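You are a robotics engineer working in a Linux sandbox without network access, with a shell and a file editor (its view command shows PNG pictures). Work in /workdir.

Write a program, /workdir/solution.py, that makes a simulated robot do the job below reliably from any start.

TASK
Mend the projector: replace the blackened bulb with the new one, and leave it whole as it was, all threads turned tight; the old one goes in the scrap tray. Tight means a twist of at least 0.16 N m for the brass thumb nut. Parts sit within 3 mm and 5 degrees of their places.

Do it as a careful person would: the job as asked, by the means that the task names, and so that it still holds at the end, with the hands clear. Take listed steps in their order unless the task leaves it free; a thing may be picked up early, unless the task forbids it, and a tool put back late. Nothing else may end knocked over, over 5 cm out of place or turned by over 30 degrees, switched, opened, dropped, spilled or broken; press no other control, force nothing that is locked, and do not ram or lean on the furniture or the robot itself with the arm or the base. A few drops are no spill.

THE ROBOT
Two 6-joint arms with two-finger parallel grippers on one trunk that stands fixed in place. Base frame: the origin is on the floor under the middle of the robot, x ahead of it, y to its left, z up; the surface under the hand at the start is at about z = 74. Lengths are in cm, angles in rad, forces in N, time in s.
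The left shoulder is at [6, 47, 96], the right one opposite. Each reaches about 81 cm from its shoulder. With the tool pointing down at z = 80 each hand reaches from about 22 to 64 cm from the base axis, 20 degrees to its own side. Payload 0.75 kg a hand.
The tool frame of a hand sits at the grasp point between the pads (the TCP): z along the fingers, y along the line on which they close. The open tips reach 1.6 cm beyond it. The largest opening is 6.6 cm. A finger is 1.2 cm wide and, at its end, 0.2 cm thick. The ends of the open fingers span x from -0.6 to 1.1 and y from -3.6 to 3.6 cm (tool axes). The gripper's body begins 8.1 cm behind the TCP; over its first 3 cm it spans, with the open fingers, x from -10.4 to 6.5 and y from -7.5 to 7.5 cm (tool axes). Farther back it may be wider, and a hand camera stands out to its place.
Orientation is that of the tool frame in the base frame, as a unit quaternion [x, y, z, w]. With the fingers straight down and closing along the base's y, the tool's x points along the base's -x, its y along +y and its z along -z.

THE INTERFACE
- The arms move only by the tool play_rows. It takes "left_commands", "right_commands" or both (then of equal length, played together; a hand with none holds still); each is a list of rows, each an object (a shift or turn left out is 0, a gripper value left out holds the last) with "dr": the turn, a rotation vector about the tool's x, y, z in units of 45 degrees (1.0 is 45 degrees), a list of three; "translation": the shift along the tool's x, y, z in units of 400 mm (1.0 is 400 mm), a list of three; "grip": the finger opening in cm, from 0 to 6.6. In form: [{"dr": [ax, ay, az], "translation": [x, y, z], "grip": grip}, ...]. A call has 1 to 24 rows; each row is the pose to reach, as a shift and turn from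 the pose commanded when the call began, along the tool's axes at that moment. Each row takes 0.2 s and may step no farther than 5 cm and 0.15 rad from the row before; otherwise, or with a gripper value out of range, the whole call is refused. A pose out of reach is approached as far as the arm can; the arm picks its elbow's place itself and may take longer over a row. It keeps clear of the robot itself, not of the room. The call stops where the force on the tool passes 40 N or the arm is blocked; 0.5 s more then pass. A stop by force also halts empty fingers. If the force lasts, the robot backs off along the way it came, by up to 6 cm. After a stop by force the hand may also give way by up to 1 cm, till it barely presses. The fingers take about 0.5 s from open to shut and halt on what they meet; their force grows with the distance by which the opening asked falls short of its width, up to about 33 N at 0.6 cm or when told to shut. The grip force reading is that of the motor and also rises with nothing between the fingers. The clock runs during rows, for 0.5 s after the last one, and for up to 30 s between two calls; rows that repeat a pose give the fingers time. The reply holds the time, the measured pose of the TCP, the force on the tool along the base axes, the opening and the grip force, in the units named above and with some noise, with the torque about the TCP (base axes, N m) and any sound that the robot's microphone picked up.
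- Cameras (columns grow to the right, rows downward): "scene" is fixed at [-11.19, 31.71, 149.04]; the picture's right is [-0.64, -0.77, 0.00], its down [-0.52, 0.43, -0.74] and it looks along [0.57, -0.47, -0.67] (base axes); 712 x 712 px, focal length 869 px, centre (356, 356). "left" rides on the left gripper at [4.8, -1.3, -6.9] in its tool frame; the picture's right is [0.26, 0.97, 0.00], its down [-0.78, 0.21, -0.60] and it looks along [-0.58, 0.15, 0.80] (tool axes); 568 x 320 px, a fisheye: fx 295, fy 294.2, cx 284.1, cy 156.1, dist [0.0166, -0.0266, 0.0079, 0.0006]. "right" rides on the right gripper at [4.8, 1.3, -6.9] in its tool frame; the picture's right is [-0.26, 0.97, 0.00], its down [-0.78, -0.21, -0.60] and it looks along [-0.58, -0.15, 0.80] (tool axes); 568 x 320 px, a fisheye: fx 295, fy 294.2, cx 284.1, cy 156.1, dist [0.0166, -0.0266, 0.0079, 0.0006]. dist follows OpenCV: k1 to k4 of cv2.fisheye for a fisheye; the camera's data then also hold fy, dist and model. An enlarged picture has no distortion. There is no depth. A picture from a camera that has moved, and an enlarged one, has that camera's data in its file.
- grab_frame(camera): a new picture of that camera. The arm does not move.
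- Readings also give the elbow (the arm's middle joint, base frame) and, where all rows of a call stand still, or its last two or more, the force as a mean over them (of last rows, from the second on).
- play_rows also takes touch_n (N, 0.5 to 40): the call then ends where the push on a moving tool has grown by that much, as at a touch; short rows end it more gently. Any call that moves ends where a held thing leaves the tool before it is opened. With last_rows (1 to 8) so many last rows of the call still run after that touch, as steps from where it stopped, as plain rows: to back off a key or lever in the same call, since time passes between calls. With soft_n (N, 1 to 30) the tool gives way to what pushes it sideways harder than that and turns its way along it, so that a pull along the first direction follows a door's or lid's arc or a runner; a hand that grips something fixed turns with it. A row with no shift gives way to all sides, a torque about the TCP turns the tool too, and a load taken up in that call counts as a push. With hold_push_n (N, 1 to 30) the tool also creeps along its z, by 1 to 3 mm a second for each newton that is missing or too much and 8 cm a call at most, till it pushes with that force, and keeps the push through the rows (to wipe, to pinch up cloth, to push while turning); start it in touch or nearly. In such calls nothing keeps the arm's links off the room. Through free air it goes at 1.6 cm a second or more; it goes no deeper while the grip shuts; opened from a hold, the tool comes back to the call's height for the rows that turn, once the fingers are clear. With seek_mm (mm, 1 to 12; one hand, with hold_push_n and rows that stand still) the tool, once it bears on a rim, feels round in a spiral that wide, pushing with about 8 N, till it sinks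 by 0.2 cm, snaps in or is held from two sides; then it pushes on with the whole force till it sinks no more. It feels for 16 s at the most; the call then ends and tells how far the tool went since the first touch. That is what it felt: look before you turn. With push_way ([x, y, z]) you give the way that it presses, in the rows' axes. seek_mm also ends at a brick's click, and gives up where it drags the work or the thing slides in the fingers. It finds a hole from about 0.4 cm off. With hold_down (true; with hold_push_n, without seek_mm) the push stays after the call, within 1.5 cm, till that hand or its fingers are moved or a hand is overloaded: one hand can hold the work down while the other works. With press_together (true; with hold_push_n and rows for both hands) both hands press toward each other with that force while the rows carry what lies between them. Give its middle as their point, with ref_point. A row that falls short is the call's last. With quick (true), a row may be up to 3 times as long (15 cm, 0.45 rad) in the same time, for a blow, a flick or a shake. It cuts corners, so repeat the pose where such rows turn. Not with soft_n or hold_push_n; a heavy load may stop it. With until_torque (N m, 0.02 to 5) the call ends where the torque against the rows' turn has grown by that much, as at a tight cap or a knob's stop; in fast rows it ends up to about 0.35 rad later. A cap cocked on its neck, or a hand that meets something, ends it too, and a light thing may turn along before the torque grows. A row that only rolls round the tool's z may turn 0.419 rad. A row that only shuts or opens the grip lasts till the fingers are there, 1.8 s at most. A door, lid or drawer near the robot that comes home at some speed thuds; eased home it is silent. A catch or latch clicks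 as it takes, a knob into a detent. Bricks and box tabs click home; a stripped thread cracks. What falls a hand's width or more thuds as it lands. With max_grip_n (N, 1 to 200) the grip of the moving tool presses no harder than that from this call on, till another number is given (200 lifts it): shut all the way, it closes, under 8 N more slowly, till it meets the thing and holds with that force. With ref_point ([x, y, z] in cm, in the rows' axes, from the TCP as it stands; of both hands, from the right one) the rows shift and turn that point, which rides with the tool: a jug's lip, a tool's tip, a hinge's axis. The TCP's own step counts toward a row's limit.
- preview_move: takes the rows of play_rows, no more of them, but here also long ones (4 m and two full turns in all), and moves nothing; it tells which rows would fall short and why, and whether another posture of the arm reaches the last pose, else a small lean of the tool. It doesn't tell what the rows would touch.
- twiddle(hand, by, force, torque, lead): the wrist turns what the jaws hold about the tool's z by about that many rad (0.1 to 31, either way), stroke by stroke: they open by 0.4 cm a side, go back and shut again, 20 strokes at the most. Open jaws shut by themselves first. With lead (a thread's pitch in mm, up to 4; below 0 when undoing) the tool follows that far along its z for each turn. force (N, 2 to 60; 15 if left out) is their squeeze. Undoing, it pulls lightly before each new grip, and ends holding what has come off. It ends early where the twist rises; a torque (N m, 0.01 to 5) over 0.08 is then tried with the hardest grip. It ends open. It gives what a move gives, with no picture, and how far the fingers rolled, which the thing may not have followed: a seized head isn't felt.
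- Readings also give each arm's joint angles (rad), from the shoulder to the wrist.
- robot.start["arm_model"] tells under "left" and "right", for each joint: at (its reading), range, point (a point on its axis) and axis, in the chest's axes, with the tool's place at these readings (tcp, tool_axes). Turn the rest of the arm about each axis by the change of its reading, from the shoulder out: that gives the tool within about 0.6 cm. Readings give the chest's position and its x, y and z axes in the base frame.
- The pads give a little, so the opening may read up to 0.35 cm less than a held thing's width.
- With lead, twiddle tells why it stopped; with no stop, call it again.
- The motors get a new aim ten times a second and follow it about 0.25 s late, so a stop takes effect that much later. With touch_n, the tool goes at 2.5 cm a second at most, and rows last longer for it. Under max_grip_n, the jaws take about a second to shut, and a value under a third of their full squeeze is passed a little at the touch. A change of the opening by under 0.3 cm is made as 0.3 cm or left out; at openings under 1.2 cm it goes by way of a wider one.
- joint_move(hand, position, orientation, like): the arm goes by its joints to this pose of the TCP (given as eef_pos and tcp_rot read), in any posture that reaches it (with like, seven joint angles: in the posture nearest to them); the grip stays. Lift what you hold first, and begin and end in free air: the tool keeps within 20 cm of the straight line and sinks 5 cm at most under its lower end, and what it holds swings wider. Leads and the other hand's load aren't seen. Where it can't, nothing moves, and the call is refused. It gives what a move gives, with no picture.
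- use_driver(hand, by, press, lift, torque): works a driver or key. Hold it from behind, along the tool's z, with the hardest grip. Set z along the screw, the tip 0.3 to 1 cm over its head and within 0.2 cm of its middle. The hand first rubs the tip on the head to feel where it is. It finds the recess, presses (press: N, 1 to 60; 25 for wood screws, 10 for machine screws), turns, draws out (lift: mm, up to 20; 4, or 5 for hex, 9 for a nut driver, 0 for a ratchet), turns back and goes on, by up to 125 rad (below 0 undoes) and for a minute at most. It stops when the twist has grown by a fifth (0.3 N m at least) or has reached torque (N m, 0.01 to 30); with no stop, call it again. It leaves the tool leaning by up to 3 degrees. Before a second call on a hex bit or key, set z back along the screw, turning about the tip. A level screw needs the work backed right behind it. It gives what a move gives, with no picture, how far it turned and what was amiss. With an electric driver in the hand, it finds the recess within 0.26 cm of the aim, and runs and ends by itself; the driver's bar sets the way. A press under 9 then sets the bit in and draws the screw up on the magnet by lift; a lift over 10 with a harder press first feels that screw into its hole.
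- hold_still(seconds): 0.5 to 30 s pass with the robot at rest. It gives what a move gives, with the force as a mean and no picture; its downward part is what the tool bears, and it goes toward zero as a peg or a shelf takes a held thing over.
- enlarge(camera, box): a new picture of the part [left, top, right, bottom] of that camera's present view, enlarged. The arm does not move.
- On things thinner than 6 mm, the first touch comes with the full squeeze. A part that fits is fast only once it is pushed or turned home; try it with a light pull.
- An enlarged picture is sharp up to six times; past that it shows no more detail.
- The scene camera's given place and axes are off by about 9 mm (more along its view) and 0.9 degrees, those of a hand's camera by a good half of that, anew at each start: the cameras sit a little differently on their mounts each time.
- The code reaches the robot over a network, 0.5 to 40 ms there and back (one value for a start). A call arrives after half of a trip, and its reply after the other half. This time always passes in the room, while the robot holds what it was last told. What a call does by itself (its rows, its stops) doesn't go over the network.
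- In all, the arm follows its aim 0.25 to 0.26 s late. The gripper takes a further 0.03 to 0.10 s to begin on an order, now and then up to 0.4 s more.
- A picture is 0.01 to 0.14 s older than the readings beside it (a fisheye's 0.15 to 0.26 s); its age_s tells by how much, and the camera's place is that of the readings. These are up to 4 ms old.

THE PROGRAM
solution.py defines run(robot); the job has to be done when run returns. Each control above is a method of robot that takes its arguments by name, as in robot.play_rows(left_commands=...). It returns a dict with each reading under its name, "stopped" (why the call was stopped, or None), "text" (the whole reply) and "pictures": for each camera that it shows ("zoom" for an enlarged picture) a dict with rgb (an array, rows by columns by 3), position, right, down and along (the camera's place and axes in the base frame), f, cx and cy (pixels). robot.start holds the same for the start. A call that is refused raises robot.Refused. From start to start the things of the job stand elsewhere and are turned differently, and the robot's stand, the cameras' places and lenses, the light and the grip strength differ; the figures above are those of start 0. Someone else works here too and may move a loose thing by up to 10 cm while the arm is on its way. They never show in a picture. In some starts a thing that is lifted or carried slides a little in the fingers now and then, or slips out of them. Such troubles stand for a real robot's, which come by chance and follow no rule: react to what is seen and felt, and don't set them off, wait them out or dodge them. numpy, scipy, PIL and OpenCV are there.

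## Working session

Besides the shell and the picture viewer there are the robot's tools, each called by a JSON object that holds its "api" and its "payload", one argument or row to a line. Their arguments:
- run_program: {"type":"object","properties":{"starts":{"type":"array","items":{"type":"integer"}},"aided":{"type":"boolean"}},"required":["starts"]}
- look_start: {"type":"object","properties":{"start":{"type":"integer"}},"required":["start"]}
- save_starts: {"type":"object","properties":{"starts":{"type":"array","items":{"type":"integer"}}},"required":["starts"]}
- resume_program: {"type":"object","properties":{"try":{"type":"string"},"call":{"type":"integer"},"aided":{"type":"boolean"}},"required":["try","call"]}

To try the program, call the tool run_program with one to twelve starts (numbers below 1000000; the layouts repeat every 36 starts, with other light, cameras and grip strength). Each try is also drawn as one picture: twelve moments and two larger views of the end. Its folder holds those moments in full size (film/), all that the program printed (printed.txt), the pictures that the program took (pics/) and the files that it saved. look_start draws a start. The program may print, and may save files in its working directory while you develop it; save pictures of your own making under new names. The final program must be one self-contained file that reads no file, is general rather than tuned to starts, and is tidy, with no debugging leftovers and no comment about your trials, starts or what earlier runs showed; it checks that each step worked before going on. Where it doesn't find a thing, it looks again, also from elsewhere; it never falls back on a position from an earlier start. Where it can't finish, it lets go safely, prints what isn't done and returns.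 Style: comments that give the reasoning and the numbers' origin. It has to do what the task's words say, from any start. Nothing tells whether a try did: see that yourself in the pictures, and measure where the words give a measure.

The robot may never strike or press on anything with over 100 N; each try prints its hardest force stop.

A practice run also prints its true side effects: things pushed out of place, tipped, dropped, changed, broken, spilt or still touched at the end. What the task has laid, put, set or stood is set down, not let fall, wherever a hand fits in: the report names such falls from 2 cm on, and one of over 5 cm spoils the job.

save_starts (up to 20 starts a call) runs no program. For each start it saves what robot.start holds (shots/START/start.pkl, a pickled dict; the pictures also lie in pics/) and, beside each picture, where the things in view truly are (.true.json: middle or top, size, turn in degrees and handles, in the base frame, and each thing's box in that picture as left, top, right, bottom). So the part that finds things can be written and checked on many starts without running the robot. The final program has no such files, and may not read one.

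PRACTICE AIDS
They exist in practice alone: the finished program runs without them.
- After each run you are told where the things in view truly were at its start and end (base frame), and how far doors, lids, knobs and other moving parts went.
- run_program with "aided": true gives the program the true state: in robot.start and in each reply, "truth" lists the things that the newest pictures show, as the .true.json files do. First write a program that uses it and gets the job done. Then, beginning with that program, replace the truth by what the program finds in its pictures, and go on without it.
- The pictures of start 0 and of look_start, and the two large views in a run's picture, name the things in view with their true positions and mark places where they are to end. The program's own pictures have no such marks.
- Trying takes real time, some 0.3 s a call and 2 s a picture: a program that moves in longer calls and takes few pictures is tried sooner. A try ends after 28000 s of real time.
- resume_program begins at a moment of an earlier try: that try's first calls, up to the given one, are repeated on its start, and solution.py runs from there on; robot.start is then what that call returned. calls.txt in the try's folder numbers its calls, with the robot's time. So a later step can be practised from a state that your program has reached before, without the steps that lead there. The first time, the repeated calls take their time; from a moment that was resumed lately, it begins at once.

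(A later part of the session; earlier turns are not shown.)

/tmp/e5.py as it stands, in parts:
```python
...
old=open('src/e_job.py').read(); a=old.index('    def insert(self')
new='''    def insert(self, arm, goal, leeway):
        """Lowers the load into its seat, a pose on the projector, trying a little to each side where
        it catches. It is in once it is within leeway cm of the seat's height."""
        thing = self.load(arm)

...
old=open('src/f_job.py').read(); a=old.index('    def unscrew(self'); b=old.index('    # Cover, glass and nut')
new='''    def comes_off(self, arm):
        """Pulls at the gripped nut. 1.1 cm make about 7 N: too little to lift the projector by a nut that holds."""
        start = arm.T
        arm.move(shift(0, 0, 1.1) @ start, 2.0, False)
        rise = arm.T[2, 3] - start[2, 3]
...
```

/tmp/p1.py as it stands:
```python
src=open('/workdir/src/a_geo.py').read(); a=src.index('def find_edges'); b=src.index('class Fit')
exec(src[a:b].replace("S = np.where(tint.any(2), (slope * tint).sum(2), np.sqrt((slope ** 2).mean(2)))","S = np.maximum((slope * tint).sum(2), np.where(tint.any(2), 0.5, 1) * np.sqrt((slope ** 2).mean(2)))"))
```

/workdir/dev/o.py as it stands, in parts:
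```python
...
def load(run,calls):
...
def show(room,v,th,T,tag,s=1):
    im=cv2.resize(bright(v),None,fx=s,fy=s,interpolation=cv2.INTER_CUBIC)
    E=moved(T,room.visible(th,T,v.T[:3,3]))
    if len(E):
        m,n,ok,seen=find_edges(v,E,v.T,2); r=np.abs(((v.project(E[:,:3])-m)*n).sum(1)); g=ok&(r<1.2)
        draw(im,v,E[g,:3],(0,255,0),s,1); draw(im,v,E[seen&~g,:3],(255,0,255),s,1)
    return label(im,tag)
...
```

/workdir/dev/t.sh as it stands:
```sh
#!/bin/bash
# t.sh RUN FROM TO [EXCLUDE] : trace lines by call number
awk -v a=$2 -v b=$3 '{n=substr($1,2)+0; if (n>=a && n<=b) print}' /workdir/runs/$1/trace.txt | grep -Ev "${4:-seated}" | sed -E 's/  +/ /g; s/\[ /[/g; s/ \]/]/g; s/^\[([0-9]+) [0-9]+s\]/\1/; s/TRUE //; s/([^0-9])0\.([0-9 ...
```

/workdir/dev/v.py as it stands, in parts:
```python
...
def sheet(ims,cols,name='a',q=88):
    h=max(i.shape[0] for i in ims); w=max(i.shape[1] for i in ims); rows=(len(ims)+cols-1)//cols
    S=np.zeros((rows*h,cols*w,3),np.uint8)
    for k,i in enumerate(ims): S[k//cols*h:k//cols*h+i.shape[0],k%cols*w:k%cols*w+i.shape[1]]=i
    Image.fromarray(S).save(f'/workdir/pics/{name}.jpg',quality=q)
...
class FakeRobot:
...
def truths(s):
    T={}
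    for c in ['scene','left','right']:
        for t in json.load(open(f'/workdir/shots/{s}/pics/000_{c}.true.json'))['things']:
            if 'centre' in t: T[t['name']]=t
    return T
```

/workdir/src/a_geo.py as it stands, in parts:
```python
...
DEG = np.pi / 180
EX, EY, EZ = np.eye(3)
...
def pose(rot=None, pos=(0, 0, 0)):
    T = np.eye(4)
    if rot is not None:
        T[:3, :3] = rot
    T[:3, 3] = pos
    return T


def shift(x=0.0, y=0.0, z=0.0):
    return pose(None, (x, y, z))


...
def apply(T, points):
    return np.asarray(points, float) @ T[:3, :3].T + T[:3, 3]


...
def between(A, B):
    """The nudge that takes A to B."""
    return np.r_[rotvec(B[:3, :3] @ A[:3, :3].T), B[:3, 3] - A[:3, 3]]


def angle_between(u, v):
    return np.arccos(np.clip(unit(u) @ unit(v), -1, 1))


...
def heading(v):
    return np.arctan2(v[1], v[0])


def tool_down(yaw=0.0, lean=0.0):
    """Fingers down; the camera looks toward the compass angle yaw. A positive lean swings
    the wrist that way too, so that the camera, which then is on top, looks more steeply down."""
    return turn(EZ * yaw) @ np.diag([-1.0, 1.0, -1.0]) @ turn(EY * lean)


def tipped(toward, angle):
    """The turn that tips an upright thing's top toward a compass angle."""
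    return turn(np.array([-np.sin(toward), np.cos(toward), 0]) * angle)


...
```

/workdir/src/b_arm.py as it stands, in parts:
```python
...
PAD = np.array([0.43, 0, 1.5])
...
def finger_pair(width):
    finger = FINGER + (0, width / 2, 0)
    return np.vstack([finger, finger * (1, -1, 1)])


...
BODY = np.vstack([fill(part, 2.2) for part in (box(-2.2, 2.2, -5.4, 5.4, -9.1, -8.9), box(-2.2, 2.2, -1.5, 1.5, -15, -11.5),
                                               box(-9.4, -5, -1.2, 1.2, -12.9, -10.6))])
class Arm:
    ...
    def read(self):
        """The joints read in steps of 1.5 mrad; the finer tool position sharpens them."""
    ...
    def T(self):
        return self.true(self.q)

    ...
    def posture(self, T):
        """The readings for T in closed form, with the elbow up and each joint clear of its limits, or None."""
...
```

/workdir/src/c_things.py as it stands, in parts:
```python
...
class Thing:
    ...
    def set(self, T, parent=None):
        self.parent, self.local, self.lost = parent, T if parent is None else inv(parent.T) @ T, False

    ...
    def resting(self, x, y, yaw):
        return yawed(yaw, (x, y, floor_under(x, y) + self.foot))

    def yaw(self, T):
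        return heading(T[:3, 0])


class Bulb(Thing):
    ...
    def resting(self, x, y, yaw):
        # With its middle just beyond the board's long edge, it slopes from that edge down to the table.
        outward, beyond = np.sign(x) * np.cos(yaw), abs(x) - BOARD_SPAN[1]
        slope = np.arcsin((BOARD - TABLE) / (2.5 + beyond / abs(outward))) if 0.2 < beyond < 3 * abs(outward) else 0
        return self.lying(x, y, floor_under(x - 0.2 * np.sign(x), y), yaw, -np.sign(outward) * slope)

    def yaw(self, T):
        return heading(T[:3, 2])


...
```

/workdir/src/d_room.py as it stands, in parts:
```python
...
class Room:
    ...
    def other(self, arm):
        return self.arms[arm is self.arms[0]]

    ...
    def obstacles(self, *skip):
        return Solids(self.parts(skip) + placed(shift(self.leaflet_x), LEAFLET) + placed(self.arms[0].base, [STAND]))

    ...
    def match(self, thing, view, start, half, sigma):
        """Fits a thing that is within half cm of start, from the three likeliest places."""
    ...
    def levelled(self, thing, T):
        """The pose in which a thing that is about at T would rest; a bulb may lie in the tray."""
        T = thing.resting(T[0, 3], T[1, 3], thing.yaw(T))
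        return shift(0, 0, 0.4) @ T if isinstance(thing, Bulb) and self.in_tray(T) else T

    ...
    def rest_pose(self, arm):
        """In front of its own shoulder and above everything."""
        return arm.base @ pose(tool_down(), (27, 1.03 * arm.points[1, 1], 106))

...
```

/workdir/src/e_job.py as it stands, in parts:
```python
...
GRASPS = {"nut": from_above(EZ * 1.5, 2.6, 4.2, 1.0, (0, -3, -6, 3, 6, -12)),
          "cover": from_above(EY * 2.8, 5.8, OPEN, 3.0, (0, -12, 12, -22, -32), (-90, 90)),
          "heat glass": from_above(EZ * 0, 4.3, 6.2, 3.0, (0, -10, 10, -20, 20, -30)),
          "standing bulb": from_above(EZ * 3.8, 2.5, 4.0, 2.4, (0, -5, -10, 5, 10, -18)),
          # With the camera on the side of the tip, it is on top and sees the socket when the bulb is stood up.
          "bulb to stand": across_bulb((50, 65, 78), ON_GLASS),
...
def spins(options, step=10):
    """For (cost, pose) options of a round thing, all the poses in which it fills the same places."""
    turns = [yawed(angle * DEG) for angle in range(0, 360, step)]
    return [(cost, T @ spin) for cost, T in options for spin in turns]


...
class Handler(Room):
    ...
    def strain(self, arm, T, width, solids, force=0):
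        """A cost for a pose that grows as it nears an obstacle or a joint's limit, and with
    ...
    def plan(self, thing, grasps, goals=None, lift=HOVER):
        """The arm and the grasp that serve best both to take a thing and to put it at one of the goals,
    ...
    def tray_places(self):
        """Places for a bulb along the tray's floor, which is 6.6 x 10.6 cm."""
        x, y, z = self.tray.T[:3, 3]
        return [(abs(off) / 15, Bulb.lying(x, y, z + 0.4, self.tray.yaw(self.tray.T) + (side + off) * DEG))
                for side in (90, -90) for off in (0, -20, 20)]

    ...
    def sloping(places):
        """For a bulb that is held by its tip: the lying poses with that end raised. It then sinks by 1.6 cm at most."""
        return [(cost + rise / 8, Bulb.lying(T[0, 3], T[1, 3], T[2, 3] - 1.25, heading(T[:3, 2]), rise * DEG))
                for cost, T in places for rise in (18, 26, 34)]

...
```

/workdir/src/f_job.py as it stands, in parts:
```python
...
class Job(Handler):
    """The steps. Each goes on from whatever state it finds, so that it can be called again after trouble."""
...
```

```bash
cd /workdir && W=170 dev/t.sh 020_start43 482 600 'seated|travel right' | head -40; cat dev/p2.py; cat dev/v.py | head -40
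```

```text
482 ===== 11 put the cover back
482 plan cover 1.9 .0s ('left', 'lean 1', array([0. , 2.8, -3.]))
484 travel left [-.19 2.34 94.28] q [.83 .64 1. .03 1.49 -.76] err [-.16 .18 .13] .1s
486 match projector OK 90 132 .88 [-.1 9.7 82.6] y-91 t0 err [.25 .14 -.12]
488 travel left [3.17 33.45 88.69] q [.22 .28 1.8 0. 1.06 1.78] err [.03 -.14 -.28] .1s
489 match cover OK 170 170 .99 [3.6 33.2 79.9] y90 t0 err [-.39 -.08 -.12]
491 match cover OK 171 171 .98 [3.6 33.2 79.9] y90 t0 err [-.39 -.06 -.12]
501 advance left [3.21 33.54 83.19] short -.09 F [-.3 .4 1.7] err [-.17 .03 -.08]
502 pinch cover 5.75 pad in thing [.18 2.76 -3.09]
504 load cover OK 157 160 .98 w 5.75 [3.4 33.2 82.4] y90 t0 err [-.42 -.09 -.1]
506 travel left [-.3 2.38 99.27] q [.83 .63 .85 .02 1.64 -.79] err [-.15 .13 .05] 1.0s
507 load cover OK 156 160 .97 w 5.75 [-.4 3. 96.] y-93 t1 err [.02 .02 .05]
529 advance left [-.3 2.37 89.36] short -.02 F [1.9 -.6 .5] err [.03 -.11 -.02]
538 advance left [-.3 2.37 86.96] short 1.29 F [-3.5 4. 7.4] err [.3 -.24 1.29]
539 load cover OK 153 160 .91 w 5.75 [.1 2.5 85.] y-93 t1 err [-.01 .09 -.01]
539 height cover .82 [.1 2.5 85.] y-
548 advance left [-.29 2.37 86.96] short 1.22 F [2.4 -3.1 6.6] err [.1 -.14 1.21]
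549 load cover OK 155 159 .92 w 5.75 [-.1 2.6 84.9] y-93 t0 err [-.04 .11 .01]
549 height cover .70 [-.1 2.6 84.9] y-
563 advance left [-.33 2.56 86.96] short 1.07 F [.9 -2.9 8.8] err [.06 -.17 1.07]
564 load cover OK 151 154 .92 w 5.75 [-.2 2.8 84.8] y-92 t0 err [-.02 .04 -.04]
564 height cover .58 [-.2 2.8 84.8] y-
578 advance left [-.26 2.22 86.96] short 1.17 F [-.2 1.2 9.] err [.09 -.04 1.17]
579 load cover OK 154 157 .88 w 5.75 [-.1 2.6 84.9] y-93 t0 err [-.03 .06 -.03]
579 height cover .65 [-.1 2.6 84.9] y-
587 advance left [-.48 2.37 86.96] short 1.68 F [3.4 -4.1 10.9] err [.13 -.24 1.68]
588 load cover OK 154 154 .99 w 5.75 [-.3 2.3 85.4] y-94 t5 err [.01 .09 -.01]
588 height cover 1.43 [-.3 2.3 85.4] y-
exec(open('/workdir/dev/p1.py').read().split("if __name__")[0])
def desc(room,th,p):
    if p is None: return 'NONE'
    a,g=p; G=g.T; T=th.T@G
    return f"{a.side[0]} l{np.degrees(angle_between(G[:3,2],-EZ)):.0f} t{np.degrees(angle_between(T[:3,2],-EZ)):.0f} z{apply(G,PAD)[2]:.1f} g{room.clearance(a,a.posture(T),g.opening,room.obstacles(th)):.2f}"
for s in map(int,sys.argv[1:]):
    out=f'{s}'; t0=time.time()
    room,o=world(s)
    for th in (room.nut,room.cover,room.glass): th.parent=th.local=None
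    th=room.old; goals=spins(room.sloping(room.tray_places()),30); p=room.plan(th,GRASPS['standing bulb'],goals,HOVER); out+=' old '+desc(room,th,p)
    if p: c,g=room.cheapest(p[0],th,goals,p[1],HOVER); out+=f' rise{np.degrees(np.arcsin(g[2,2])):.0f}'
    else:
        st=room.way_stations(th,GRASPS['lying bulb'],spins(room.tray_places(),30),HOVER); goals=spins(room.sloping(st),30)
        p=room.plan(th,GRASPS['standing bulb'],goals,HOVER); out+=f' via {len(st)} '+desc(room,th,p)
        if p: c,g=room.cheapest(p[0],th,goals,p[1],HOVER); out+=f' {g[:2,3].round()} rise{np.degrees(np.arcsin(g[2,2])):.0f}'
    out+=f' {time.time()-t0:.0f}s'
    for flip in (0,1):
        t0=time.time(); room,o=world(s,flip)
        for th in (room.nut,room.cover,room.glass,room.old): th.parent=th.local=None
        th=room.new; seats=spins([(0,room.projector.T@th.seat)],15); p=room.plan(th,GRASPS['bulb to stand'],seats,3)
        if p: out+=' || '+desc(room,th,p)
        else:
            st=room.way_stations(th,GRASPS['bulb to stand'],seats,3); goals=spins(st,20)
            p=room.plan(th,GRASPS['lying bulb'],goals,HOVER); out+=f' || via {len(st)} '+desc(room,th,p)
            if p: c,g=room.cheapest(p[0],th,goals,p[1],HOVER); out+=f' {g[:2,3].round()}'
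        out+=f' {time.time()-t0:.0f}s'
    print(out,flush=True)
import sys,pickle,json,glob,time,numpy as np,cv2
from PIL import Image
for _f in ('a_geo','b_arm','c_things','d_room','e_job','f_job'):
    try: exec(compile(open(f'/workdir/src/{_f}.py').read(),_f,'exec'))
    except FileNotFoundError: pass
np.set_printoptions(precision=2,suppress=True,linewidth=200)
def shots(run,only=None):
    L=pickle.load(open(f'/workdir/runs/{run}/log.pkl','rb'))
    fs=[f for f in sorted(glob.glob(f'/workdir/runs/{run}/pics/*.png'),key=lambda f:int(f.split('/')[-1].split('_')[0])) if '/000_' not in f]
    cs=[(i+1,n,kw,d) for i,(n,kw,d) in enumerate(L) if d['pictures']]
    out={}
    for f,(i,n,kw,d) in zip(fs[-len(cs):],cs):
        k=int(f.split('/')[-1].split('_')[0])
        if only and k not in only: continue
        p=dict(list(d['pictures'].values())[0]); p['rgb']=np.array(Image.open(f).convert('RGB'))
        v=View(p); v.raw=p["rgb"]; v.cam=kw['camera']; v.call=i; v.est=d['est']; v.truth=d.get('truth'); v.kind=n; v.extra=d.get('extra')
        if v.cam!='scene':
            e=d['est'][v.cam]; v.T=e['T']@e['mount']
            if n=='grab_frame':
                a=Arm.__new__(Arm); a.lens=v; a.width=e['width']; a.mount=e['mount']; v.mask=a.finger_mask()
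        out[k]=v
    return out
def bright(v,g=0.6): return (255*(v.raw/255.)**g).astype(np.uint8)
def draw(im,v,P,col=(0,255,255),s=1,r=1,T=None):
    for u in v.project(P,T):
        if np.all(np.abs(u)<5000): cv2.circle(im,tuple(int(x) for x in (u+.5)*s*16-8),int(r*16),col,-1,cv2.LINE_AA,4)
def sheet(ims,cols,name='a',q=88):
    h=max(i.shape[0] for i in ims); w=max(i.shape[1] for i in ims); rows=(len(ims)+cols-1)//cols
    S=np.zeros((rows*h,cols*w,3),np.uint8)
    for k,i in enumerate(ims): S[k//cols*h:k//cols*h+i.shape[0],k%cols*w:k%cols*w+i.shape[1]]=i
    Image.fromarray(S).save(f'/workdir/pics/{name}.jpg',quality=q)
def label(im,t): cv2.putText(im,str(t),(3,13),0,0.45,(0,255,0),1,cv2.LINE_AA); return im
class FakeRobot:
    class Refused(Exception): pass
    def __init__(s,n): s.start=pickle.load(open(f'/workdir/shots/{n}/start.pkl','rb'))
def truths(s):
    T={}
    for c in ['scene','left','right']:
        for t in json.load(open(f'/workdir/shots/{s}/pics/000_{c}.true.json'))['things']:
            if 'centre' in t: T[t['name']]=t
```

```bash
cd /workdir && cat dev/m2.py; cat > dev/c1.py <<'EOF'
exec(open('/workdir/dev/o.py').read().split("if __name__")[0])
ims=[]
for run in sorted(glob.glob('/workdir/runs/020_*')):
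    run=run.split('/')[-1]
    tr=open(f'/workdir/runs/{run}/trace.txt').read().splitlines()
    st=[int(l.split()[0][1:]) for l in tr if '===== 11' in l]; en=[int(l.split()[0][1:]) for l in tr if '===== 12' in l]+[9999]
    if not st: continue
    L=pickle.load(open(f'/workdir/runs/{run}/log.pkl','rb'))
    calls=[i+1 for i,(n,kw,d) in enumerate(L) if d['pictures'] and st[0]<i+1<en[0] and any(t[0]=='cover' and t[2] in('left','right') and abs(t[1][1,3])<2 for t in d['things'])][:2]
    for v,room,N in load(run,calls):
        P=N['projector']; f=room.match(P,v,room.levelled(P,P.T),0.3,P.spread)
        t=[t for t in v.truth if t['name']=='projector']
        print(run,v.call,'h %.1f'%(N['cover'].T[2,3]-89.2),f.sure,f.good,f.shown,'%.2f'%f.score,'yaw was %.1f now %.1f cover %.1f'%(P.yaw(P.T)/DEG,P.yaw(f.T)/DEG,P.yaw(N['cover'].T)/DEG),'true',t and t[0]['yaw']+90,between(P.T,f.T)[3:5], 'sd yaw %.2f'%(np.sqrt(f.cov[2,2])/DEG))
        if len(ims)<6 and run[-2:] in('43','38','46'): ims.append(show(room,v,P,f.T,f'{run} {v.call}'))
sheet(ims,3)
EOF
OMP_NUM_THREADS=1 python3 dev/c1.py
```

```text
exec(open('/workdir/dev/m1.py').read().rsplit("\nif __name__",1)[0])
# m2.py THING KIND RUNGLOB.. : re-match from the state before; list the weakest.  env PATCH = file to exec first
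import os
if os.environ.get('PATCH'): exec(open(os.environ['PATCH']).read())
name,kind=sys.argv[1:3]; runs=[r.split('/')[-1] for a in sys.argv[3:] for r in sorted(glob.glob('/workdir/runs/'+a))]
def one(run):
    R=[]; cv2.setNumThreads(1)
    L=pickle.load(open(f'/workdir/runs/{run}/log.pkl','rb')); off=int(open(f'/workdir/runs/{run}/trace.txt').readline().split()[0][1:])
    calls=[i+1+off for i,e in enumerate(L) if len(e[2]['extra'])<=2 and any(x[0]==name and x[5]==kind for x in e[2]['extra'])]
    for v,room,N in load(run,calls):
        th=N[name]
        if kind=='match': fit=room.match(th,v,room.levelled(th,th.T),1.5,th.spread); ok=fit.sure
        else:
            F=[]; f0=room.fit; room.fit=lambda *a: F.append(f0(*a)) or F[-1]
            ok=room.sight_load(v,v.arm); fit=min(F,key=lambda f:np.abs(f.T-th.T).max())
        c,t=true_of(v,name); err=np.zeros(3) if c is None else apply(fit.T,NAMES[name][1])-c
        kids=''.join(t.name[0] for t in room.things if t.parent is th)
        R.append((fit.share*(fit.score if kind=='match' else 1),f'{run[1:3]}:{run[9:]} {v.call} {kids} {ok} {fit.good}/{fit.shown} {fit.score:.2f}',err,show(room,v,th,fit.T,f'{run[4:]} {v.call} {fit.good}/{fit.shown} {fit.score:.2f}'),ok,fit.share))
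    return R
from multiprocessing import Pool
with Pool(2) as p: R=sum(p.map(one,runs),[])
R.sort(key=lambda r:r[0])
for r in R[:int(os.environ.get('TOP',8))]: print(r[1],r[2])
E=np.array([r[2] for r in R]); print(len(R),'ok',sum(r[4] for r in R),'median share %.2f'%np.median([r[5] for r in R]),'mean',E.mean(0),'sd',E.std(0),'max',np.abs(E).max(0))
sheet([r[3] for r in R[:9]],3)
020_start37 464 h 11.1 False 0 0 0.00 yaw was -1.2 now -1.2 cover -0.9 true -1.0 [0. 0.] sd yaw 1811.85
020_start37 494 h 0.8 False 0 1 0.95 yaw was -1.2 now -4.2 cover -1.0 true -1.0 [-0.3 -0.2] sd yaw 1811.85
020_start38 460 h 11.3 False 0 2 -0.02 yaw was -1.3 now -4.3 cover -1.4 true 0.0 [0. 0.] sd yaw 1811.85
020_start38 488 h 0.7 False 0 7 0.64 yaw was -1.3 now 1.7 cover -1.3 true 0.0 [-0.3 -0.3] sd yaw 1811.85
020_start41 540 h 11.3 False 0 0 0.00 yaw was -2.1 now -2.1 cover -2.1 true -2.0 [0. 0.] sd yaw 1811.85
020_start41 576 h 0.1 False 0 8 0.00 yaw was -2.1 now 0.9 cover -1.8 true -2.0 [-0.3 -0.2] sd yaw 1811.85
020_start42 479 h 11.3 False 0 0 0.00 yaw was -2.1 now -2.1 cover -2.0 true -2.0 [0. 0.] sd yaw 1811.85
020_start42 512 h 0.1 False 0 4 0.00 yaw was -2.1 now -2.1 cover -2.2 true -2.0 [-0.1 -0.3] sd yaw 1811.85
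020_start43 507 h 11.7 False 0 2 -0.04 yaw was -3.2 now -6.2 cover -3.2 true -1.0 [0. 0.] sd yaw 1811.85
020_start43 539 h 0.7 False 0 8 0.63 yaw was -3.2 now -3.2 cover -3.1 true -1.0 [-0.3 -0.3] sd yaw 1811.85
020_start45 490 h 11.8 False 0 0 0.00 yaw was -2.1 now -2.1 cover -2.6 true -2.0 [0. 0.] sd yaw 1811.85
020_start45 526 h 0.1 False 0 4 0.00 yaw was -2.1 now -2.1 cover -1.9 true -2.0 [ 0.1 -0.2] sd yaw 1811.85
020_start46 472 h 11.2 False 0 0 0.00 yaw was 0.8 now 0.8 cover 0.5 true -1.0 [0. 0.] sd yaw 1811.85
020_start46 503 h 0.8 False 0 0 0.00 yaw was 0.8 now 0.8 cover -0.1 true -1.0 [0. 0.] sd yaw 1811.85
020_start47 558 h 11.4 False 0 0 0.00 yaw was -0.8 now -0.8 cover -0.8 true -1.0 [0. 0.] sd yaw 1811.85
020_start47 596 h 0.1 False 0 4 0.00 yaw was -0.8 now -0.8 cover -0.6 true -1.0 [0.1 0.1] sd yaw 1811.85
020_start61 505 h 11.3 False 0 0 0.00 yaw was -1.6 now -1.6 cover -1.5 true -1.0 [0. 0.] sd yaw 1811.85
020_start61 541 h 0.1 False 0 4 0.00 yaw was -1.6 now -1.6 cover -1.5 true -1.0 [0.1 0.1] sd yaw 1811.85
```

View /workdir/pics/a.jpg

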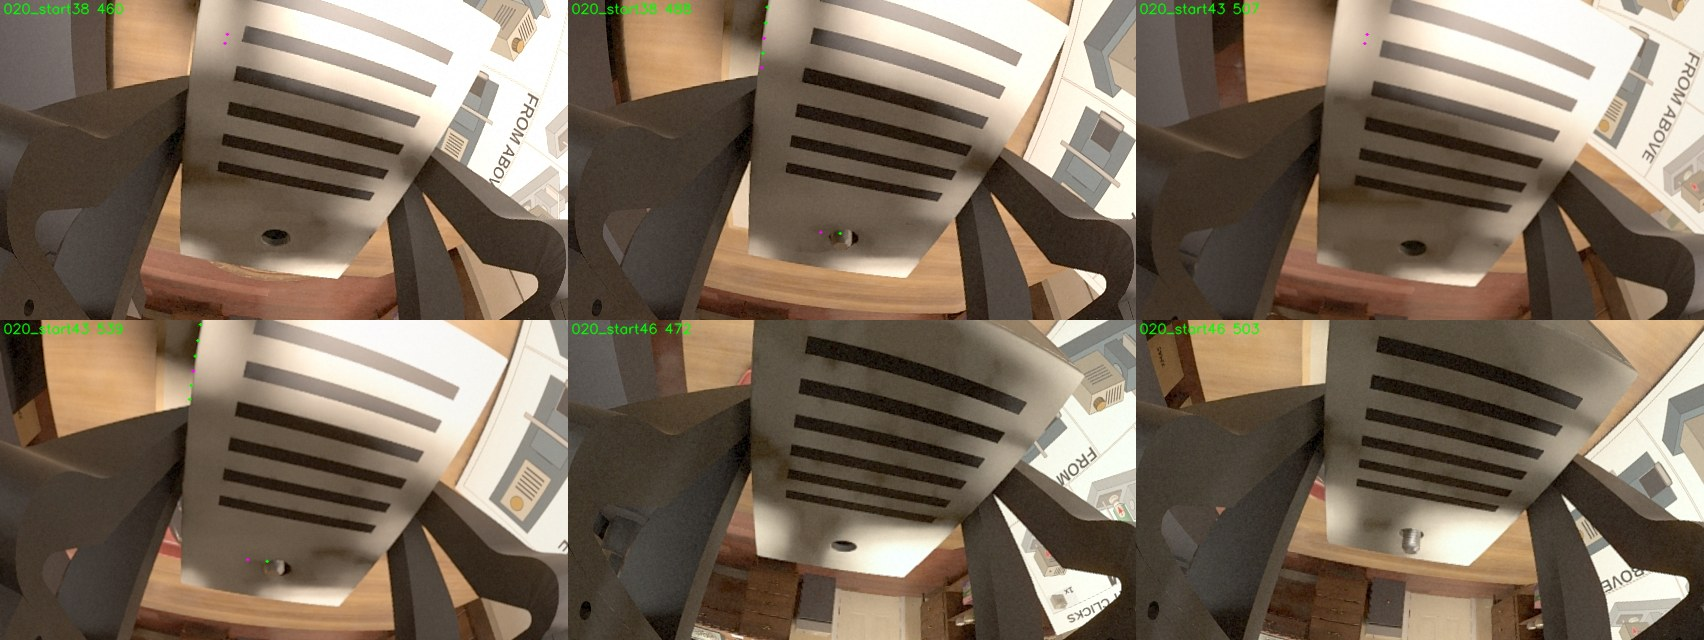

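```bash
cd /workdir && cat dev/p1.py | head -24; OMP_NUM_THREADS=1 python3 - <<'EOF'
exec(open('/workdir/dev/v.py').read())
for s in range(36):
    T=truths(s); c=np.array(T['brass thumb nut']['centre']); print(s,c[:2].round(0),end=' | ')
print(); print(FakeRobot(8).start['arm_model']['left']['point'][1], FakeRobot(0).start['arm_model']['left']['point'][1])
EOF
```

```text
exec(open('/workdir/dev/v.py').read())
def world(s,flip=0):
    room=Handler(FakeRobot(s)); T=truths(s); o=np.array(T['brass thumb nut']['centre'])*[1,1,0]
    for a in room.arms: a.base=shift(*-o); a.q=a.posture(room.rest_pose(a)); a.aim=a.q.copy()
    t=T['scrap tray']; c=t['centre']-o; room.tray.set(room.tray.resting(c[0],c[1],t['yaw']*DEG+(0 if t['size'][0]<t['size'][1] else np.pi/2)))
    t=T['new bulb']; c=t['centre']-o; room.new.set(room.new.resting(c[0],c[1],(t['yaw']+90+180*flip)*DEG)); room.leaflet_x=max(11.5,c[0]+3.5)
    return room,o
def desc(room,th,p):
    if p is None: return 'NONE'
    a,G=p; T=th.T@G
    return f"{a.side[0]} lean{np.degrees(angle_between(G[:3,2],-EZ)):.0f} tilt{np.degrees(angle_between(T[:3,2],-EZ)):.0f}"
if __name__=='__main__':
  for s in map(int,sys.argv[1:]):
    room,o=world(s); out=f'{s} {o[:2]}'; t0=time.time()
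    for th,wish in ((room.nut,(-6,36)),(room.cover,(6,30)),(room.glass,(-6,29))):
        goals=room.spots(th,wish); p=room.plan(th,goals,HOVER); out+=' | '+desc(room,th,p)
        if p:
            c,g=room.cheapest(p[0],th,goals,p[1],HOVER); th.set(g); out+=f' {g[:2,3].round()}'
    room.old.parent=room.old.local=None
    for flip in (0,1):
        r2,_=world(s,flip); room.new.set(r2.new.T)
        out+=' || '+desc(room,room.new,room.plan(room.new,room.seats(room.new),3))
    print(out,round(time.time()-t0,1),flush=True)
0 [37.  5.] | 1 [37.  5.] | 2 [37.  5.] | 3 [42. 15.] | 4 [42.  0.] | 5 [42.  5.] | 6 [42. -5.] | 7 [42.  5.] | 8 [37.  0.] | 9 [42.  5.] | 10 [42.  0.] | 11 [42.  5.] | 12 [47.  5.] | 13 [42.  0.] | 14 [47.  5.] | 15 [37. 10.] | 16 [37. 10.] | 17 [42.  5.] | 18 [52. 10.] | 19 [52. 10.] | 20 [37. 15.] | 21 [42.  5.] | 22 [42. 15.] | 23 [42. 10.] | 24 [42.  5.] | 25 [47. 10.] | 26 [37.  0.] | 27 [42.  0.] | 28 [37. 15.] | 29 [37. 10.] | 30 [42. 15.] | 31 [47. 10.] | 32 [47. 10.] | 33 [42.  5.] | 34 [47. 15.] | 35 [42. 15.] | 
[6.0, 47.0, 0.0] [6.0, 47.0, 0.0]
```

```bash
cd /workdir && cat > dev/p4.py <<'EOF'
exec(open('/workdir/dev/v.py').read())
def world(s,flip=0,d=(0,0)):
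    room=Job(FakeRobot(s)); T=truths(s); o=np.array(T['brass thumb nut']['centre'])*[1,1,0]
    for a in room.arms: a.base=shift(*-o)@shift(*d); a.q=a.posture(room.rest_pose(a)); a.aim=a.q.copy()
    t=T['scrap tray']; c=t['centre']-o; room.tray.set(room.tray.resting(c[0],c[1],t['yaw']*DEG+(0 if t['size'][0]<t['size'][1] else np.pi/2)))
    t=T['new bulb']; c=t['centre']-o; room.new.set(room.new.resting(c[0],c[1],(t['yaw']+90+180*flip)*DEG)); room.leaflet_x=max(11.5,c[0]+3.5)
    return room,o
if __name__=='__main__':
  for s in map(int,sys.argv[1:]):
    self,o=world(s); out=f'{s} {o[:2].round()}'
    self.nut.set(self.nut.resting(-6,36,0)); self.cover.set(self.cover.resting(4,30,0)); self.glass.set(self.glass.resting(-6,30,0))
    for arm in self.arms:
        home, solids, options = heading(arm.shoulder - self.projector.T[:3, 3]), self.obstacles(), []
        for x, lean, swing, yaw in itertools.product((-1.5, 1.5), (28,35, 43, 50, 57,65), range(-60,61,15), range(0, 360, 30)):
            T = pose(tipped(home + swing * DEG, lean * DEG) @ tool_down(yaw * DEG), apply(self.projector.T, (x, -0.75, 0))) @ shift(*-PAD)
            T = shift(0, 0, self.projector.T[2, 3] + 0.6 - apply(T, finger_pair(0))[:, 2].min()) @ T
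            room = np.hypot(*(apply(T, BODY) - self.old.T[:3, 3])[:, :2].T).min()
            if room > 7: options.append((round(float(self.strain(arm, T, 0, solids, 14) + 25 / room),1), x,lean,swing,yaw,round(float(room),1)))
        options.sort(); out+=f' | {arm.side} n={sum(o[0]<99 for o in options)} {options[:2]}'
    print(out,flush=True)
EOF
OMP_NUM_THREADS=1 python3 dev/p4.py 8 0 4 6 3 18 12
```

```text
8 [37.  0.] | left n=31 [(6.0, -1.5, 65, 30, 30, 7.7), (6.0, -1.5, 65, 45, 60, 8.6)] | right n=458 [(4.3, -1.5, 65, -15, 240, 13.4), (4.3, -1.5, 65, -15, 270, 12.8)]
0 [37.  5.] | left n=35 [(5.8, -1.5, 65, 45, 60, 9.0), (5.9, -1.5, 65, 30, 30, 7.7)] | right n=453 [(4.3, -1.5, 65, -15, 270, 12.9), (4.4, -1.5, 65, -15, 90, 12.5)]
4 [42.  0.] | left n=82 [(5.5, -1.5, 65, 30, 210, 9.2), (5.6, -1.5, 65, 30, 180, 8.8)] | right n=490 [(4.3, -1.5, 65, -15, 240, 13.3), (4.3, -1.5, 65, -15, 270, 12.5)]
6 [42. -5.] | left n=72 [(5.5, -1.5, 65, 30, 210, 8.9), (5.6, -1.5, 65, 30, 180, 8.7)] | right n=492 [(4.3, -1.5, 65, -15, 240, 13.1), (4.3, -1.5, 65, -15, 270, 12.3)]
3 [42. 15.] | left n=106 [(5.0, -1.5, 65, 30, 210, 10.1), (5.0, -1.5, 65, 45, 210, 11.2)] | right n=285 [(4.3, -1.5, 65, -15, 270, 13.0), (4.4, -1.5, 65, -15, 90, 12.5)]
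18 [52. 10.] | left n=117 [(5.1, -1.5, 65, 30, 210, 10.4), (5.2, -1.5, 65, 15, 210, 9.1)] | right n=215 [(4.4, -1.5, 65, -15, 240, 13.2), (4.5, -1.5, 65, -15, 270, 12.4)]
12 [47.  5.] | left n=92 [(5.2, -1.5, 65, 30, 210, 9.8), (5.5, -1.5, 65, 15, 180, 8.3)] | right n=422 [(4.4, -1.5, 65, -15, 270, 12.4), (4.4, -1.5, 65, 15, 300, 12.6)]
```

```bash
cd /workdir && for r in runs/020_*; do echo -n "${r:14} "; grep -m2 "plan old bulb" $r/trace.txt | tail -1 | cut -d' ' -f6-11; done; cat > dev/p5.py <<'EOF'
exec(open('/workdir/dev/p4.py').read().split("if __name__")[0])
def one(s):
    self,o=world(s); out=f'{s} {o[:2].round()} tray {self.tray.T[:2,3].round()}'
    self.nut.set(self.nut.resting(-6,36,0)); self.cover.set(self.cover.resting(4,30,0)); self.glass.set(self.glass.resting(-6,30,0))
    goals = spins(self.sloping(self.tray_places()), 20)
    for arm in self.arms:
        self.pressing=self.other(arm)
        for g in (goals,None):
            p=self.plan(self.old,GRASPS['standing bulb'],g); out+=f' {arm.side[0]} {p.cost:.1f}'+(f'/{angle_between(p.grasp.T[:3, 2], -EZ) / DEG:.0f}' if p.arm else '')
    return out
from multiprocessing import Pool
with Pool(2) as p: print('\n'.join(p.map(one,range(36))))
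EOF
OMP_NUM_THREADS=1 python3 dev/p5.py
```

```text
37 inf 1.4s None
38 inf 1.3s None
40 41 2.3 0.3s ('left', 'lean 1', array([0.
42 9.8 0.8s ('right', 'lean 6', array([-0.
43 inf 1.8s None
44 9.3 0.9s ('right', 'lean 9', array([-0.
45 inf 1.2s None
46 inf 1.4s None
47 2.3 0.3s ('left', 'lean 1', array([0.
54 inf 1.4s None
61 inf 1.3s None
0 [37.  5.] tray [  0. -18.] l 10.7/4 l 2.3/1 r 14.4/19 r 7.1/19
1 [37.  5.] tray [  0. -18.] l 10.7/9 l 2.3/1 r 14.4/19 r 7.1/19
2 [37.  5.] tray [  2. -16.] l 9.3/1 l 2.3/1 r 12.8/19 r 7.1/19
3 [42. 15.] tray [  0. -18.] l 7.7/1 l 2.2/1 r inf r inf
4 [42.  0.] tray [  0. -18.] l 18.1/19 l 2.5/1 r 11.1/19 r 5.9/19
5 [42.  5.] tray [ -9. -14.] l 10.4/9 l 2.3/1 r inf r inf
6 [42. -5.] tray [  0. -18.] l inf l 3.9/11 r 9.1/6 r 3.7/6
7 [42.  5.] tray [ -8. -15.] l 9.6/4 l 2.3/1 r inf r inf
8 [37.  0.] tray [  5. -18.] l inf l 2.3/1 r 9.3/9 r 4.1/11
9 [42.  5.] tray [  0. -18.] l 10.1/1 l 2.3/1 r inf r inf
10 [42.  0.] tray [ -8. -15.] l 10.5/9 l 2.5/1 r 10.5/19 r 5.9/19
11 [42.  5.] tray [ -9. -14.] l inf l 2.3/1 r inf r inf
12 [47.  5.] tray [ -7. -16.] l 9.7/4 l 2.5/1 r inf r inf
13 [42.  0.] tray [  8. -15.] l inf l 2.5/1 r 11.7/19 r 5.9/19
14 [47.  5.] tray [ -1. -18.] l 11.6/11 l 2.5/1 r inf r inf
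15 [37. 10.] tray [  0. -18.] l 9.3/9 l 2.2/1 r inf r inf
16 [37. 10.] tray [  0. -18.] l 9.3/9 l 2.2/1 r inf r inf
17 [42.  5.] tray [  0. -18.] l 10.1/1 l 2.3/1 r inf r inf
18 [52. 10.] tray [  2. -19.] l 11.0/11 l 2.6/1 r inf r inf
19 [52. 10.] tray [  0. -18.] l 9.9/1 l 2.6/1 r inf r inf
20 [37. 15.] tray [  3. -19.] l 8.0/1 l 2.2/1 r inf r inf
21 [42.  5.] tray [  0. -18.] l 10.1/1 l 2.3/1 r inf r inf
22 [42. 15.] tray [  6. -15.] l 9.7/9 l 2.2/1 r inf r inf
23 [42. 10.] tray [  0. -18.] l 8.7/1 l 2.3/1 r inf r inf
24 [42.  5.] tray [ -5. -18.] l 7.9/1 l 2.3/1 r inf r inf
25 [47. 10.] tray [  0. -18.] l 8.6/1 l 2.3/1 r inf r inf
26 [37.  0.] tray [  0. -18.] l 13.6/19 l 2.3/1 r 10.3/9 r 4.1/11
27 [42.  0.] tray [  2. -17.] l inf l 2.5/1 r 10.2/19 r 5.9/19
28 [37. 15.] tray [  1. -20.] l 7.8/1 l 2.2/1 r inf r inf
29 [37. 10.] tray [  0. -18.] l 9.3/9 l 2.2/1 r inf r inf
30 [42. 15.] tray [  8. -14.] l 9.1/1 l 2.2/1 r inf r inf
31 [47. 10.] tray [  7. -16.] l 9.6/1 l 2.3/1 r inf r inf
32 [47. 10.] tray [ -8. -15.] l 9.3/1 l 2.3/1 r inf r inf
33 [42.  5.] tray [ -9. -14.] l 7.7/1 l 2.3/1 r inf r inf
34 [47. 15.] tray [  4. -16.] l 10.3/6 l 2.3/1 r inf r inf
35 [42. 15.] tray [  0. -18.] l 7.7/1 l 2.2/1 r inf r inf
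```

```bash
cd /workdir && for s in 37 38 41 42 43 44 45 46 47 54 61 40; do echo -n "$s: "; awk '/===== 2/{f=1} /===== 3/{f=0} f' runs/020_start$s/trace.txt | grep -E "spun|pull |TROUBLE" | awk '{ if ($3=="spun") printf "%s ", substr($5,1,4); else if ($3=="pull") printf "[%s] ", substr($4,1,1); else printf "!! " }'; echo; done; W=200 dev/t.sh 020_start40 120 150 | cut -c1-190
```

```text
37: 2.84 2.84 2.84 2.84 2.84 2.84 -0.9 [F] 0.95 [T] 
38: 2.84 2.85 2.85 2.85 2.85 2.85 -0.9 [F] 0.94 [T] 
41: 2.84 2.85 2.84 2.85 2.85 2.84 -0.9 [F] 0.94 [F] 2.84 [T] 
42: -2.8 -2.8 -2.8 -2.8 -2.8 -2.8 0.95 [F] -0.9 [T] 
43: 2.84 2.84 2.84 2.84 2.84 2.84 -0.9 [F] 0.95 [T] 
44: 2.84 2.85 2.85 2.84 2.84 2.84 -0.9 [F] 0.94 [F] 2.85 [T] 
45: 2.84 2.84 2.84 2.84 2.84 2.84 -0.9 [F] 0.94 [T] 
46: 2.85 2.84 2.84 2.84 2.84 2.84 -0.9 [F] 0.94 [T] 
47: 2.85 2.85 2.84 2.84 2.84 2.84 -0.9 [F] 0.95 [T] 
54: !! 2.84 2.84 2.84 2.84 2.84 2.84 -0.9 [F] 0.94 [T] 
61: 2.84 2.84 2.85 2.84 2.84 2.84 -0.9 [F] 0.95 [F] 2.84 [T] 
40: !! 2.84 2.84 2.84 2.84 2.84 2.85 -0.9 [F] 0.94 [F] !! -0.9 [F] !! 
120 match projector OK 135 156 .88 [0. 9.7 82.6] y-90 t0 err [.06 .02 .01]
126 pinch nut 2.54 pad in thing [.13 -.06 .51]
128 spun left 2.852 lag .004 twist -.055 F [-2.4 2.5 -.3] w 2.48 pad [-.06 -.12 .34] [-.2 -.1 90.5] y98 t0 err [
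132 match projector OK 110 137 .79 [-.1 9.7 82.6] y-91 t0 err [.12 .01 .03]
138 pinch nut 2.54 pad in thing [-.18 .16 .72]
139 spun left -.956 lag .012 twist -.121 F [-.2 -1.5 .2] w 2.54 pad [-.09 -.23 .85] [-.2 0. 90.5] y-153 t0 err
142 pull False [92.12, 92.15, 92.12] [-.5 -.1 90.5] y-153 t0 err [.3 -0. .02]
143 spun left .949 lag .007 twist -.085 F [4.3 -4.9 2.2] w 2.48 pad [-.06 .13 1.1] [-.5 0. 90.8] y-43 t5 err 
146 pull False [92.4, 92.89, 92.4] [-.6 .1 90.8] y-43 t5 err [.4 -.2 -.26]
147 STOP play_rows stopped in row 10 (left hand): the held thing left the tool; the commanded pose is now the measured one
147 TROUBLE stopped in row 10 (left hand): the held thing left the tool
150 ===== 2 unscrew the nut
```

```bash
cd /workdir && for s in 37 41 44 61 42 54; do echo "$s: "; awk '/===== 2/{f=1} /===== 3/{f=0} f' runs/020_start$s/trace.txt | grep -E "spun|pull |TROUBLE" | tail -5 | sed -E 's/  +/ /g; s/\[ /[/g; s/ \]/]/g; s/^\[([0-9]+) [0-9]+s\]/\1/; s/TRUE //; s/ err.*//' | cut -c1-150; done; python3 - <<'EOF'
import pickle
L=pickle.load(open('/workdir/runs/020_start41/log.pkl','rb'))
for n,kw,d in L[100:160]:
    for t in d.get('truth') or []:
        if 'nut' in t['name']: print(t); raise SystemExit
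EOF
```

```text
37: 
113 spun left 2.841 lag 0.011 twist -0.056 F [0.7 -0.9 1.2] w 2.52 pad [0.03 -0.04 0.47] [0. 0. 90.5] y57 t0
124 spun left -0.951 lag 0.004 twist -0.086 F [3.1 -5.7 0.2] w 2.56 pad [0.01 -0.02 0.57] [0. 0. 90.5] y165 t0
127 pull False [91.74, 91.84, 91.74] [-0.2 0. 90.5] y165 t0
128 spun left 0.953 lag -0.001 twist -0.017 F [1.9 -3.1 -0.6] w 2.52 pad [-0.21 0.02 0.59] [-0.2 0. 90.5] y-87 t0
130 pull True [91.77, 91.77, 92.73] [-0.2 0. 91.5] y-87 t0
41: 
133 pull False [92.14, 92.48, 92.19] [-0.5 -0.1 90.5] y155 t0
134 spun left 0.948 lag 0.007 twist -0.062 F [1.2 -0.8 2.1] w 2.48 pad [-0.29 -0.03 1.02] [-0.5 -0.1 90.5] y-97 t0
137 pull False [92.21, 92.52, 92.26] [-0.7 -0.1 90.5] y-97 t0
138 spun left 2.847 lag 0.008 twist -0.031 F [-10.1 10.8 -3.1] w 2.48 pad [-0.15 -0.17 1.17] [-0.4 -0.2 90.7] y11 t2
140 pull True [92.39, 92.39, 93.26] [-0.4 -0.2 91.5] y11 t2
44: 
128 pull False [91.64, 91.95, 91.63] [-0.2 0. 90.5] y158 t0
129 spun left 0.944 lag 0.008 twist -0.072 F [1.5 -2.6 -5.9] w 2.5 pad [-0.27 0.01 0.45] [-0.2 0. 90.5] y-93 t0
132 pull False [91.66, 91.96, 91.66] [-0.3 0. 90.5] y-94 t0
133 spun left 2.850 lag 0.001 twist -0.072 F [-4.3 5.9 -1.] w 2.5 pad [-0.3 -0.12 0.6] [-0.3 -0.1 90.7] y15 t0
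135 pull True [91.83, 91.83, 92.47] [-0.3 -0.1 91.4] y15 t0
61: 
130 pull False [91.86, 92.16, 91.9] [-0.2 -0.1 90.5] y160 t0
131 spun left 0.951 lag 0.003 twist -0.056 F [0.7 -1.5 -6.3] w 2.48 pad [-0.56 -0.06 0.72] [-0.2 -0.1 90.5] y-92 t0
134 pull False [91.96, 92.41, 92.05] [-0.4 -0.1 90.5] y-93 t0
135 spun left 2.848 lag 0.007 twist -0.079 F [-9.1 8.3 0.5] w 2.48 pad [-0.09 -0.36 0.83] [-0.2 -0.2 90.6] y16 t1
137 pull True [92.11, 92.11, 93.56] [-0.2 -0.3 92.] y16 t1
42: 
105 spun right -2.840 lag -0.010 twist -0.087 F [1.8 2.8 2.1] w 2.52 pad [-0.05 -0.09 0.67] [0. 0. 90.5] y46 t0
114 spun right 0.958 lag -0.012 twist -0.096 F [3.9 3.5 3.8] w 2.52 pad [0.19 -0.02 0.37] [0. 0. 90.5] y154 t0
117 pull False [91.38, 91.45, 91.41] [-0.4 -0.1 90.5] y157 t0
118 spun right -0.946 lag -0.007 twist -0.115 F [1.4 4.8 -1.2] w 2.44 pad [-0.53 0.01 0.41] [-0.6 -0.1 90.5] y-93 t0
120 pull True [91.43, 91.43, 92.37] [-0.5 -0.2 91.4] y-93 t0
54: 
153 spun left 2.845 lag 0.008 twist -0.091 F [0.4 0.8 0.9] w 2.48 pad [-0.26 0.4 0.36] [0. 0. 90.5] y80 t0
164 spun left -0.951 lag 0.004 twist -0.086 F [8.5 -6.3 3.] w 2.53 pad [-0. 0.24 0.77] [0. 0. 90.5] y-169 t0
167 pull False [92.02, 92.08, 92.05] [-0.2 -0.1 90.5] y-169 t0
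168 spun left 0.946 lag 0.007 twist -0.042 F [9.8 -7.4 1.5] w 2.48 pad [-0.47 -0.05 1.06] [-0.3 -0.1 90.8] y-60 t2
170 pull True [92.34, 92.33, 93.87] [-0.2 -0.3 92.3] y-60 t3
{'name': 'brass thumb nut', 'centre': [41.4, 5.1, 90.2], 'size': [2.6, 2.6, 1.5], 'yaw': 162.0, 'tilt': 0, 'foot_top_z': [89.5, 91.0]}
```

```bash
cd /workdir && cat > dev/n1.py <<'EOF'
import pickle,glob,sys,numpy as np,re
for r in sorted(glob.glob('/workdir/runs/'+sys.argv[1])):
    L=pickle.load(open(r+'/log.pkl','rb')); tr=open(r+'/trace.txt').read().splitlines(); off=int(tr[0].split()[0][1:]); out=r[-2:]+':'
    for l in tr:
        if ' pull ' in l and '=====' not in l:
            c=int(l.split()[0][1:])-off; ok='True' in l; i=c-1 if ok else c-2
            d,p=L[i][2],L[i-1][2]; side='left' if 'left_commands' in L[i][1] else 'right'
            tz=lambda d,n:[t['centre'][2] for t in d.get('truth') or [] if n in t['name'] and 'centre' in t]
            dz=np.subtract(tz(d,'nut'),tz(p,'nut')); dc=np.subtract(tz(d,'cover'),tz(p,'cover'))
            out+=f" {'T' if ok else 'F'}(rise {d['est'][side]['T'][2,3]-p['est'][side]['T'][2,3]:.2f} F {p[side+'_contact_force'][2]:.0f}>{d[side+'_contact_force'][2]:.0f} nut {dz[0]:.1f} cov {dc[0] if len(dc) else 9:.1f})"
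    print(out)
EOF
python3 dev/n1.py '020_*'
```

```text
37: F(rise 0.10 F -2>-8 nut 0.1 cov 0.1) T(rise 0.96 F 0>-2 nut 1.0 cov 0.0) F(rise 0.07 F -2>-12 nut 0.1 cov 0.1)
38: F(rise 0.33 F -0>-14 nut 0.3 cov 0.3) T(rise 0.64 F -1>-4 nut 0.6 cov 0.0) F(rise 0.17 F -1>-13 nut 0.2 cov 0.1)
40: F(rise 0.03 F 0>-6 nut 0.0 cov 0.0) F(rise 0.49 F 2>-2 nut 0.5 cov 0.0) F(rise 0.49 F -0>-1 nut 0.5 cov 0.0)
41: F(rise 0.34 F 1>-15 nut 0.3 cov 0.2) F(rise 0.31 F 2>-15 nut 0.3 cov 0.2) T(rise 0.87 F -3>-4 nut 0.8 cov -0.1) T(rise 0.98 F 4>-4 nut 1.0 cov 0.0) T(rise 1.00 F 4>-4 nut 1.0 cov 0.0) T(rise 0.74 F -1>-4 nut 0.7 cov 0.0) T(rise 0.77 F 2>-4 nut 0.8 cov 0.0) T(rise 1.02 F 3>-4 nut 1.1 cov 0.0) T(rise 0.89 F 1>-4 nut 0.9 cov 0.0) T(rise 0.66 F -1>-4 nut 0.7 cov 0.0) F(rise 0.47 F 4>-3 nut 0.5 cov 0.0)
42: F(rise 0.07 F -4>-18 nut 0.1 cov 0.0) T(rise 0.94 F -1>-4 nut 0.9 cov 0.0) F(rise 0.02 F 2>-16 nut 0.0 cov 0.0)
43: F(rise 0.24 F -0>-15 nut 0.2 cov 0.2) T(rise 0.81 F 0>-4 nut 0.8 cov 0.0)
44: F(rise 0.31 F -0>-16 nut 0.3 cov 0.3) F(rise 0.30 F -6>-18 nut 0.3 cov 0.2) T(rise 0.64 F 0>-3 nut 0.7 cov 0.0)
45: F(rise 0.35 F -0>-16 nut 0.4 cov 0.3) T(rise 0.68 F -3>-2 nut 0.7 cov 0.0) F(rise -0.01 F 7>-8 nut 0.0 cov 0.0)
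46: F(rise 0.02 F -6>-4 nut 0.0 cov 0.0) T(rise 0.67 F 1>-2 nut 0.7 cov 0.0) F(rise 0.36 F -2>-14 nut 0.3 cov 0.3)
47: F(rise 0.36 F 3>-15 nut 0.3 cov 0.3) T(rise 0.97 F 4>-4 nut 1.0 cov 0.0) F(rise 0.35 F -4>-15 nut 0.3 cov 0.3)
54: F(rise 0.06 F 1>-8 nut 0.0 cov 0.0) T(rise 1.54 F 2>-2 nut 1.5 cov 0.0)
61: F(rise 0.30 F 8>-14 nut 0.2 cov 0.2) F(rise 0.45 F -5>-13 nut 0.4 cov 0.3) T(rise 1.46 F -1>-3 nut 1.4 cov 0.0) F(rise 0.39 F -1>-17 nut 0.4 cov 0.3)
```

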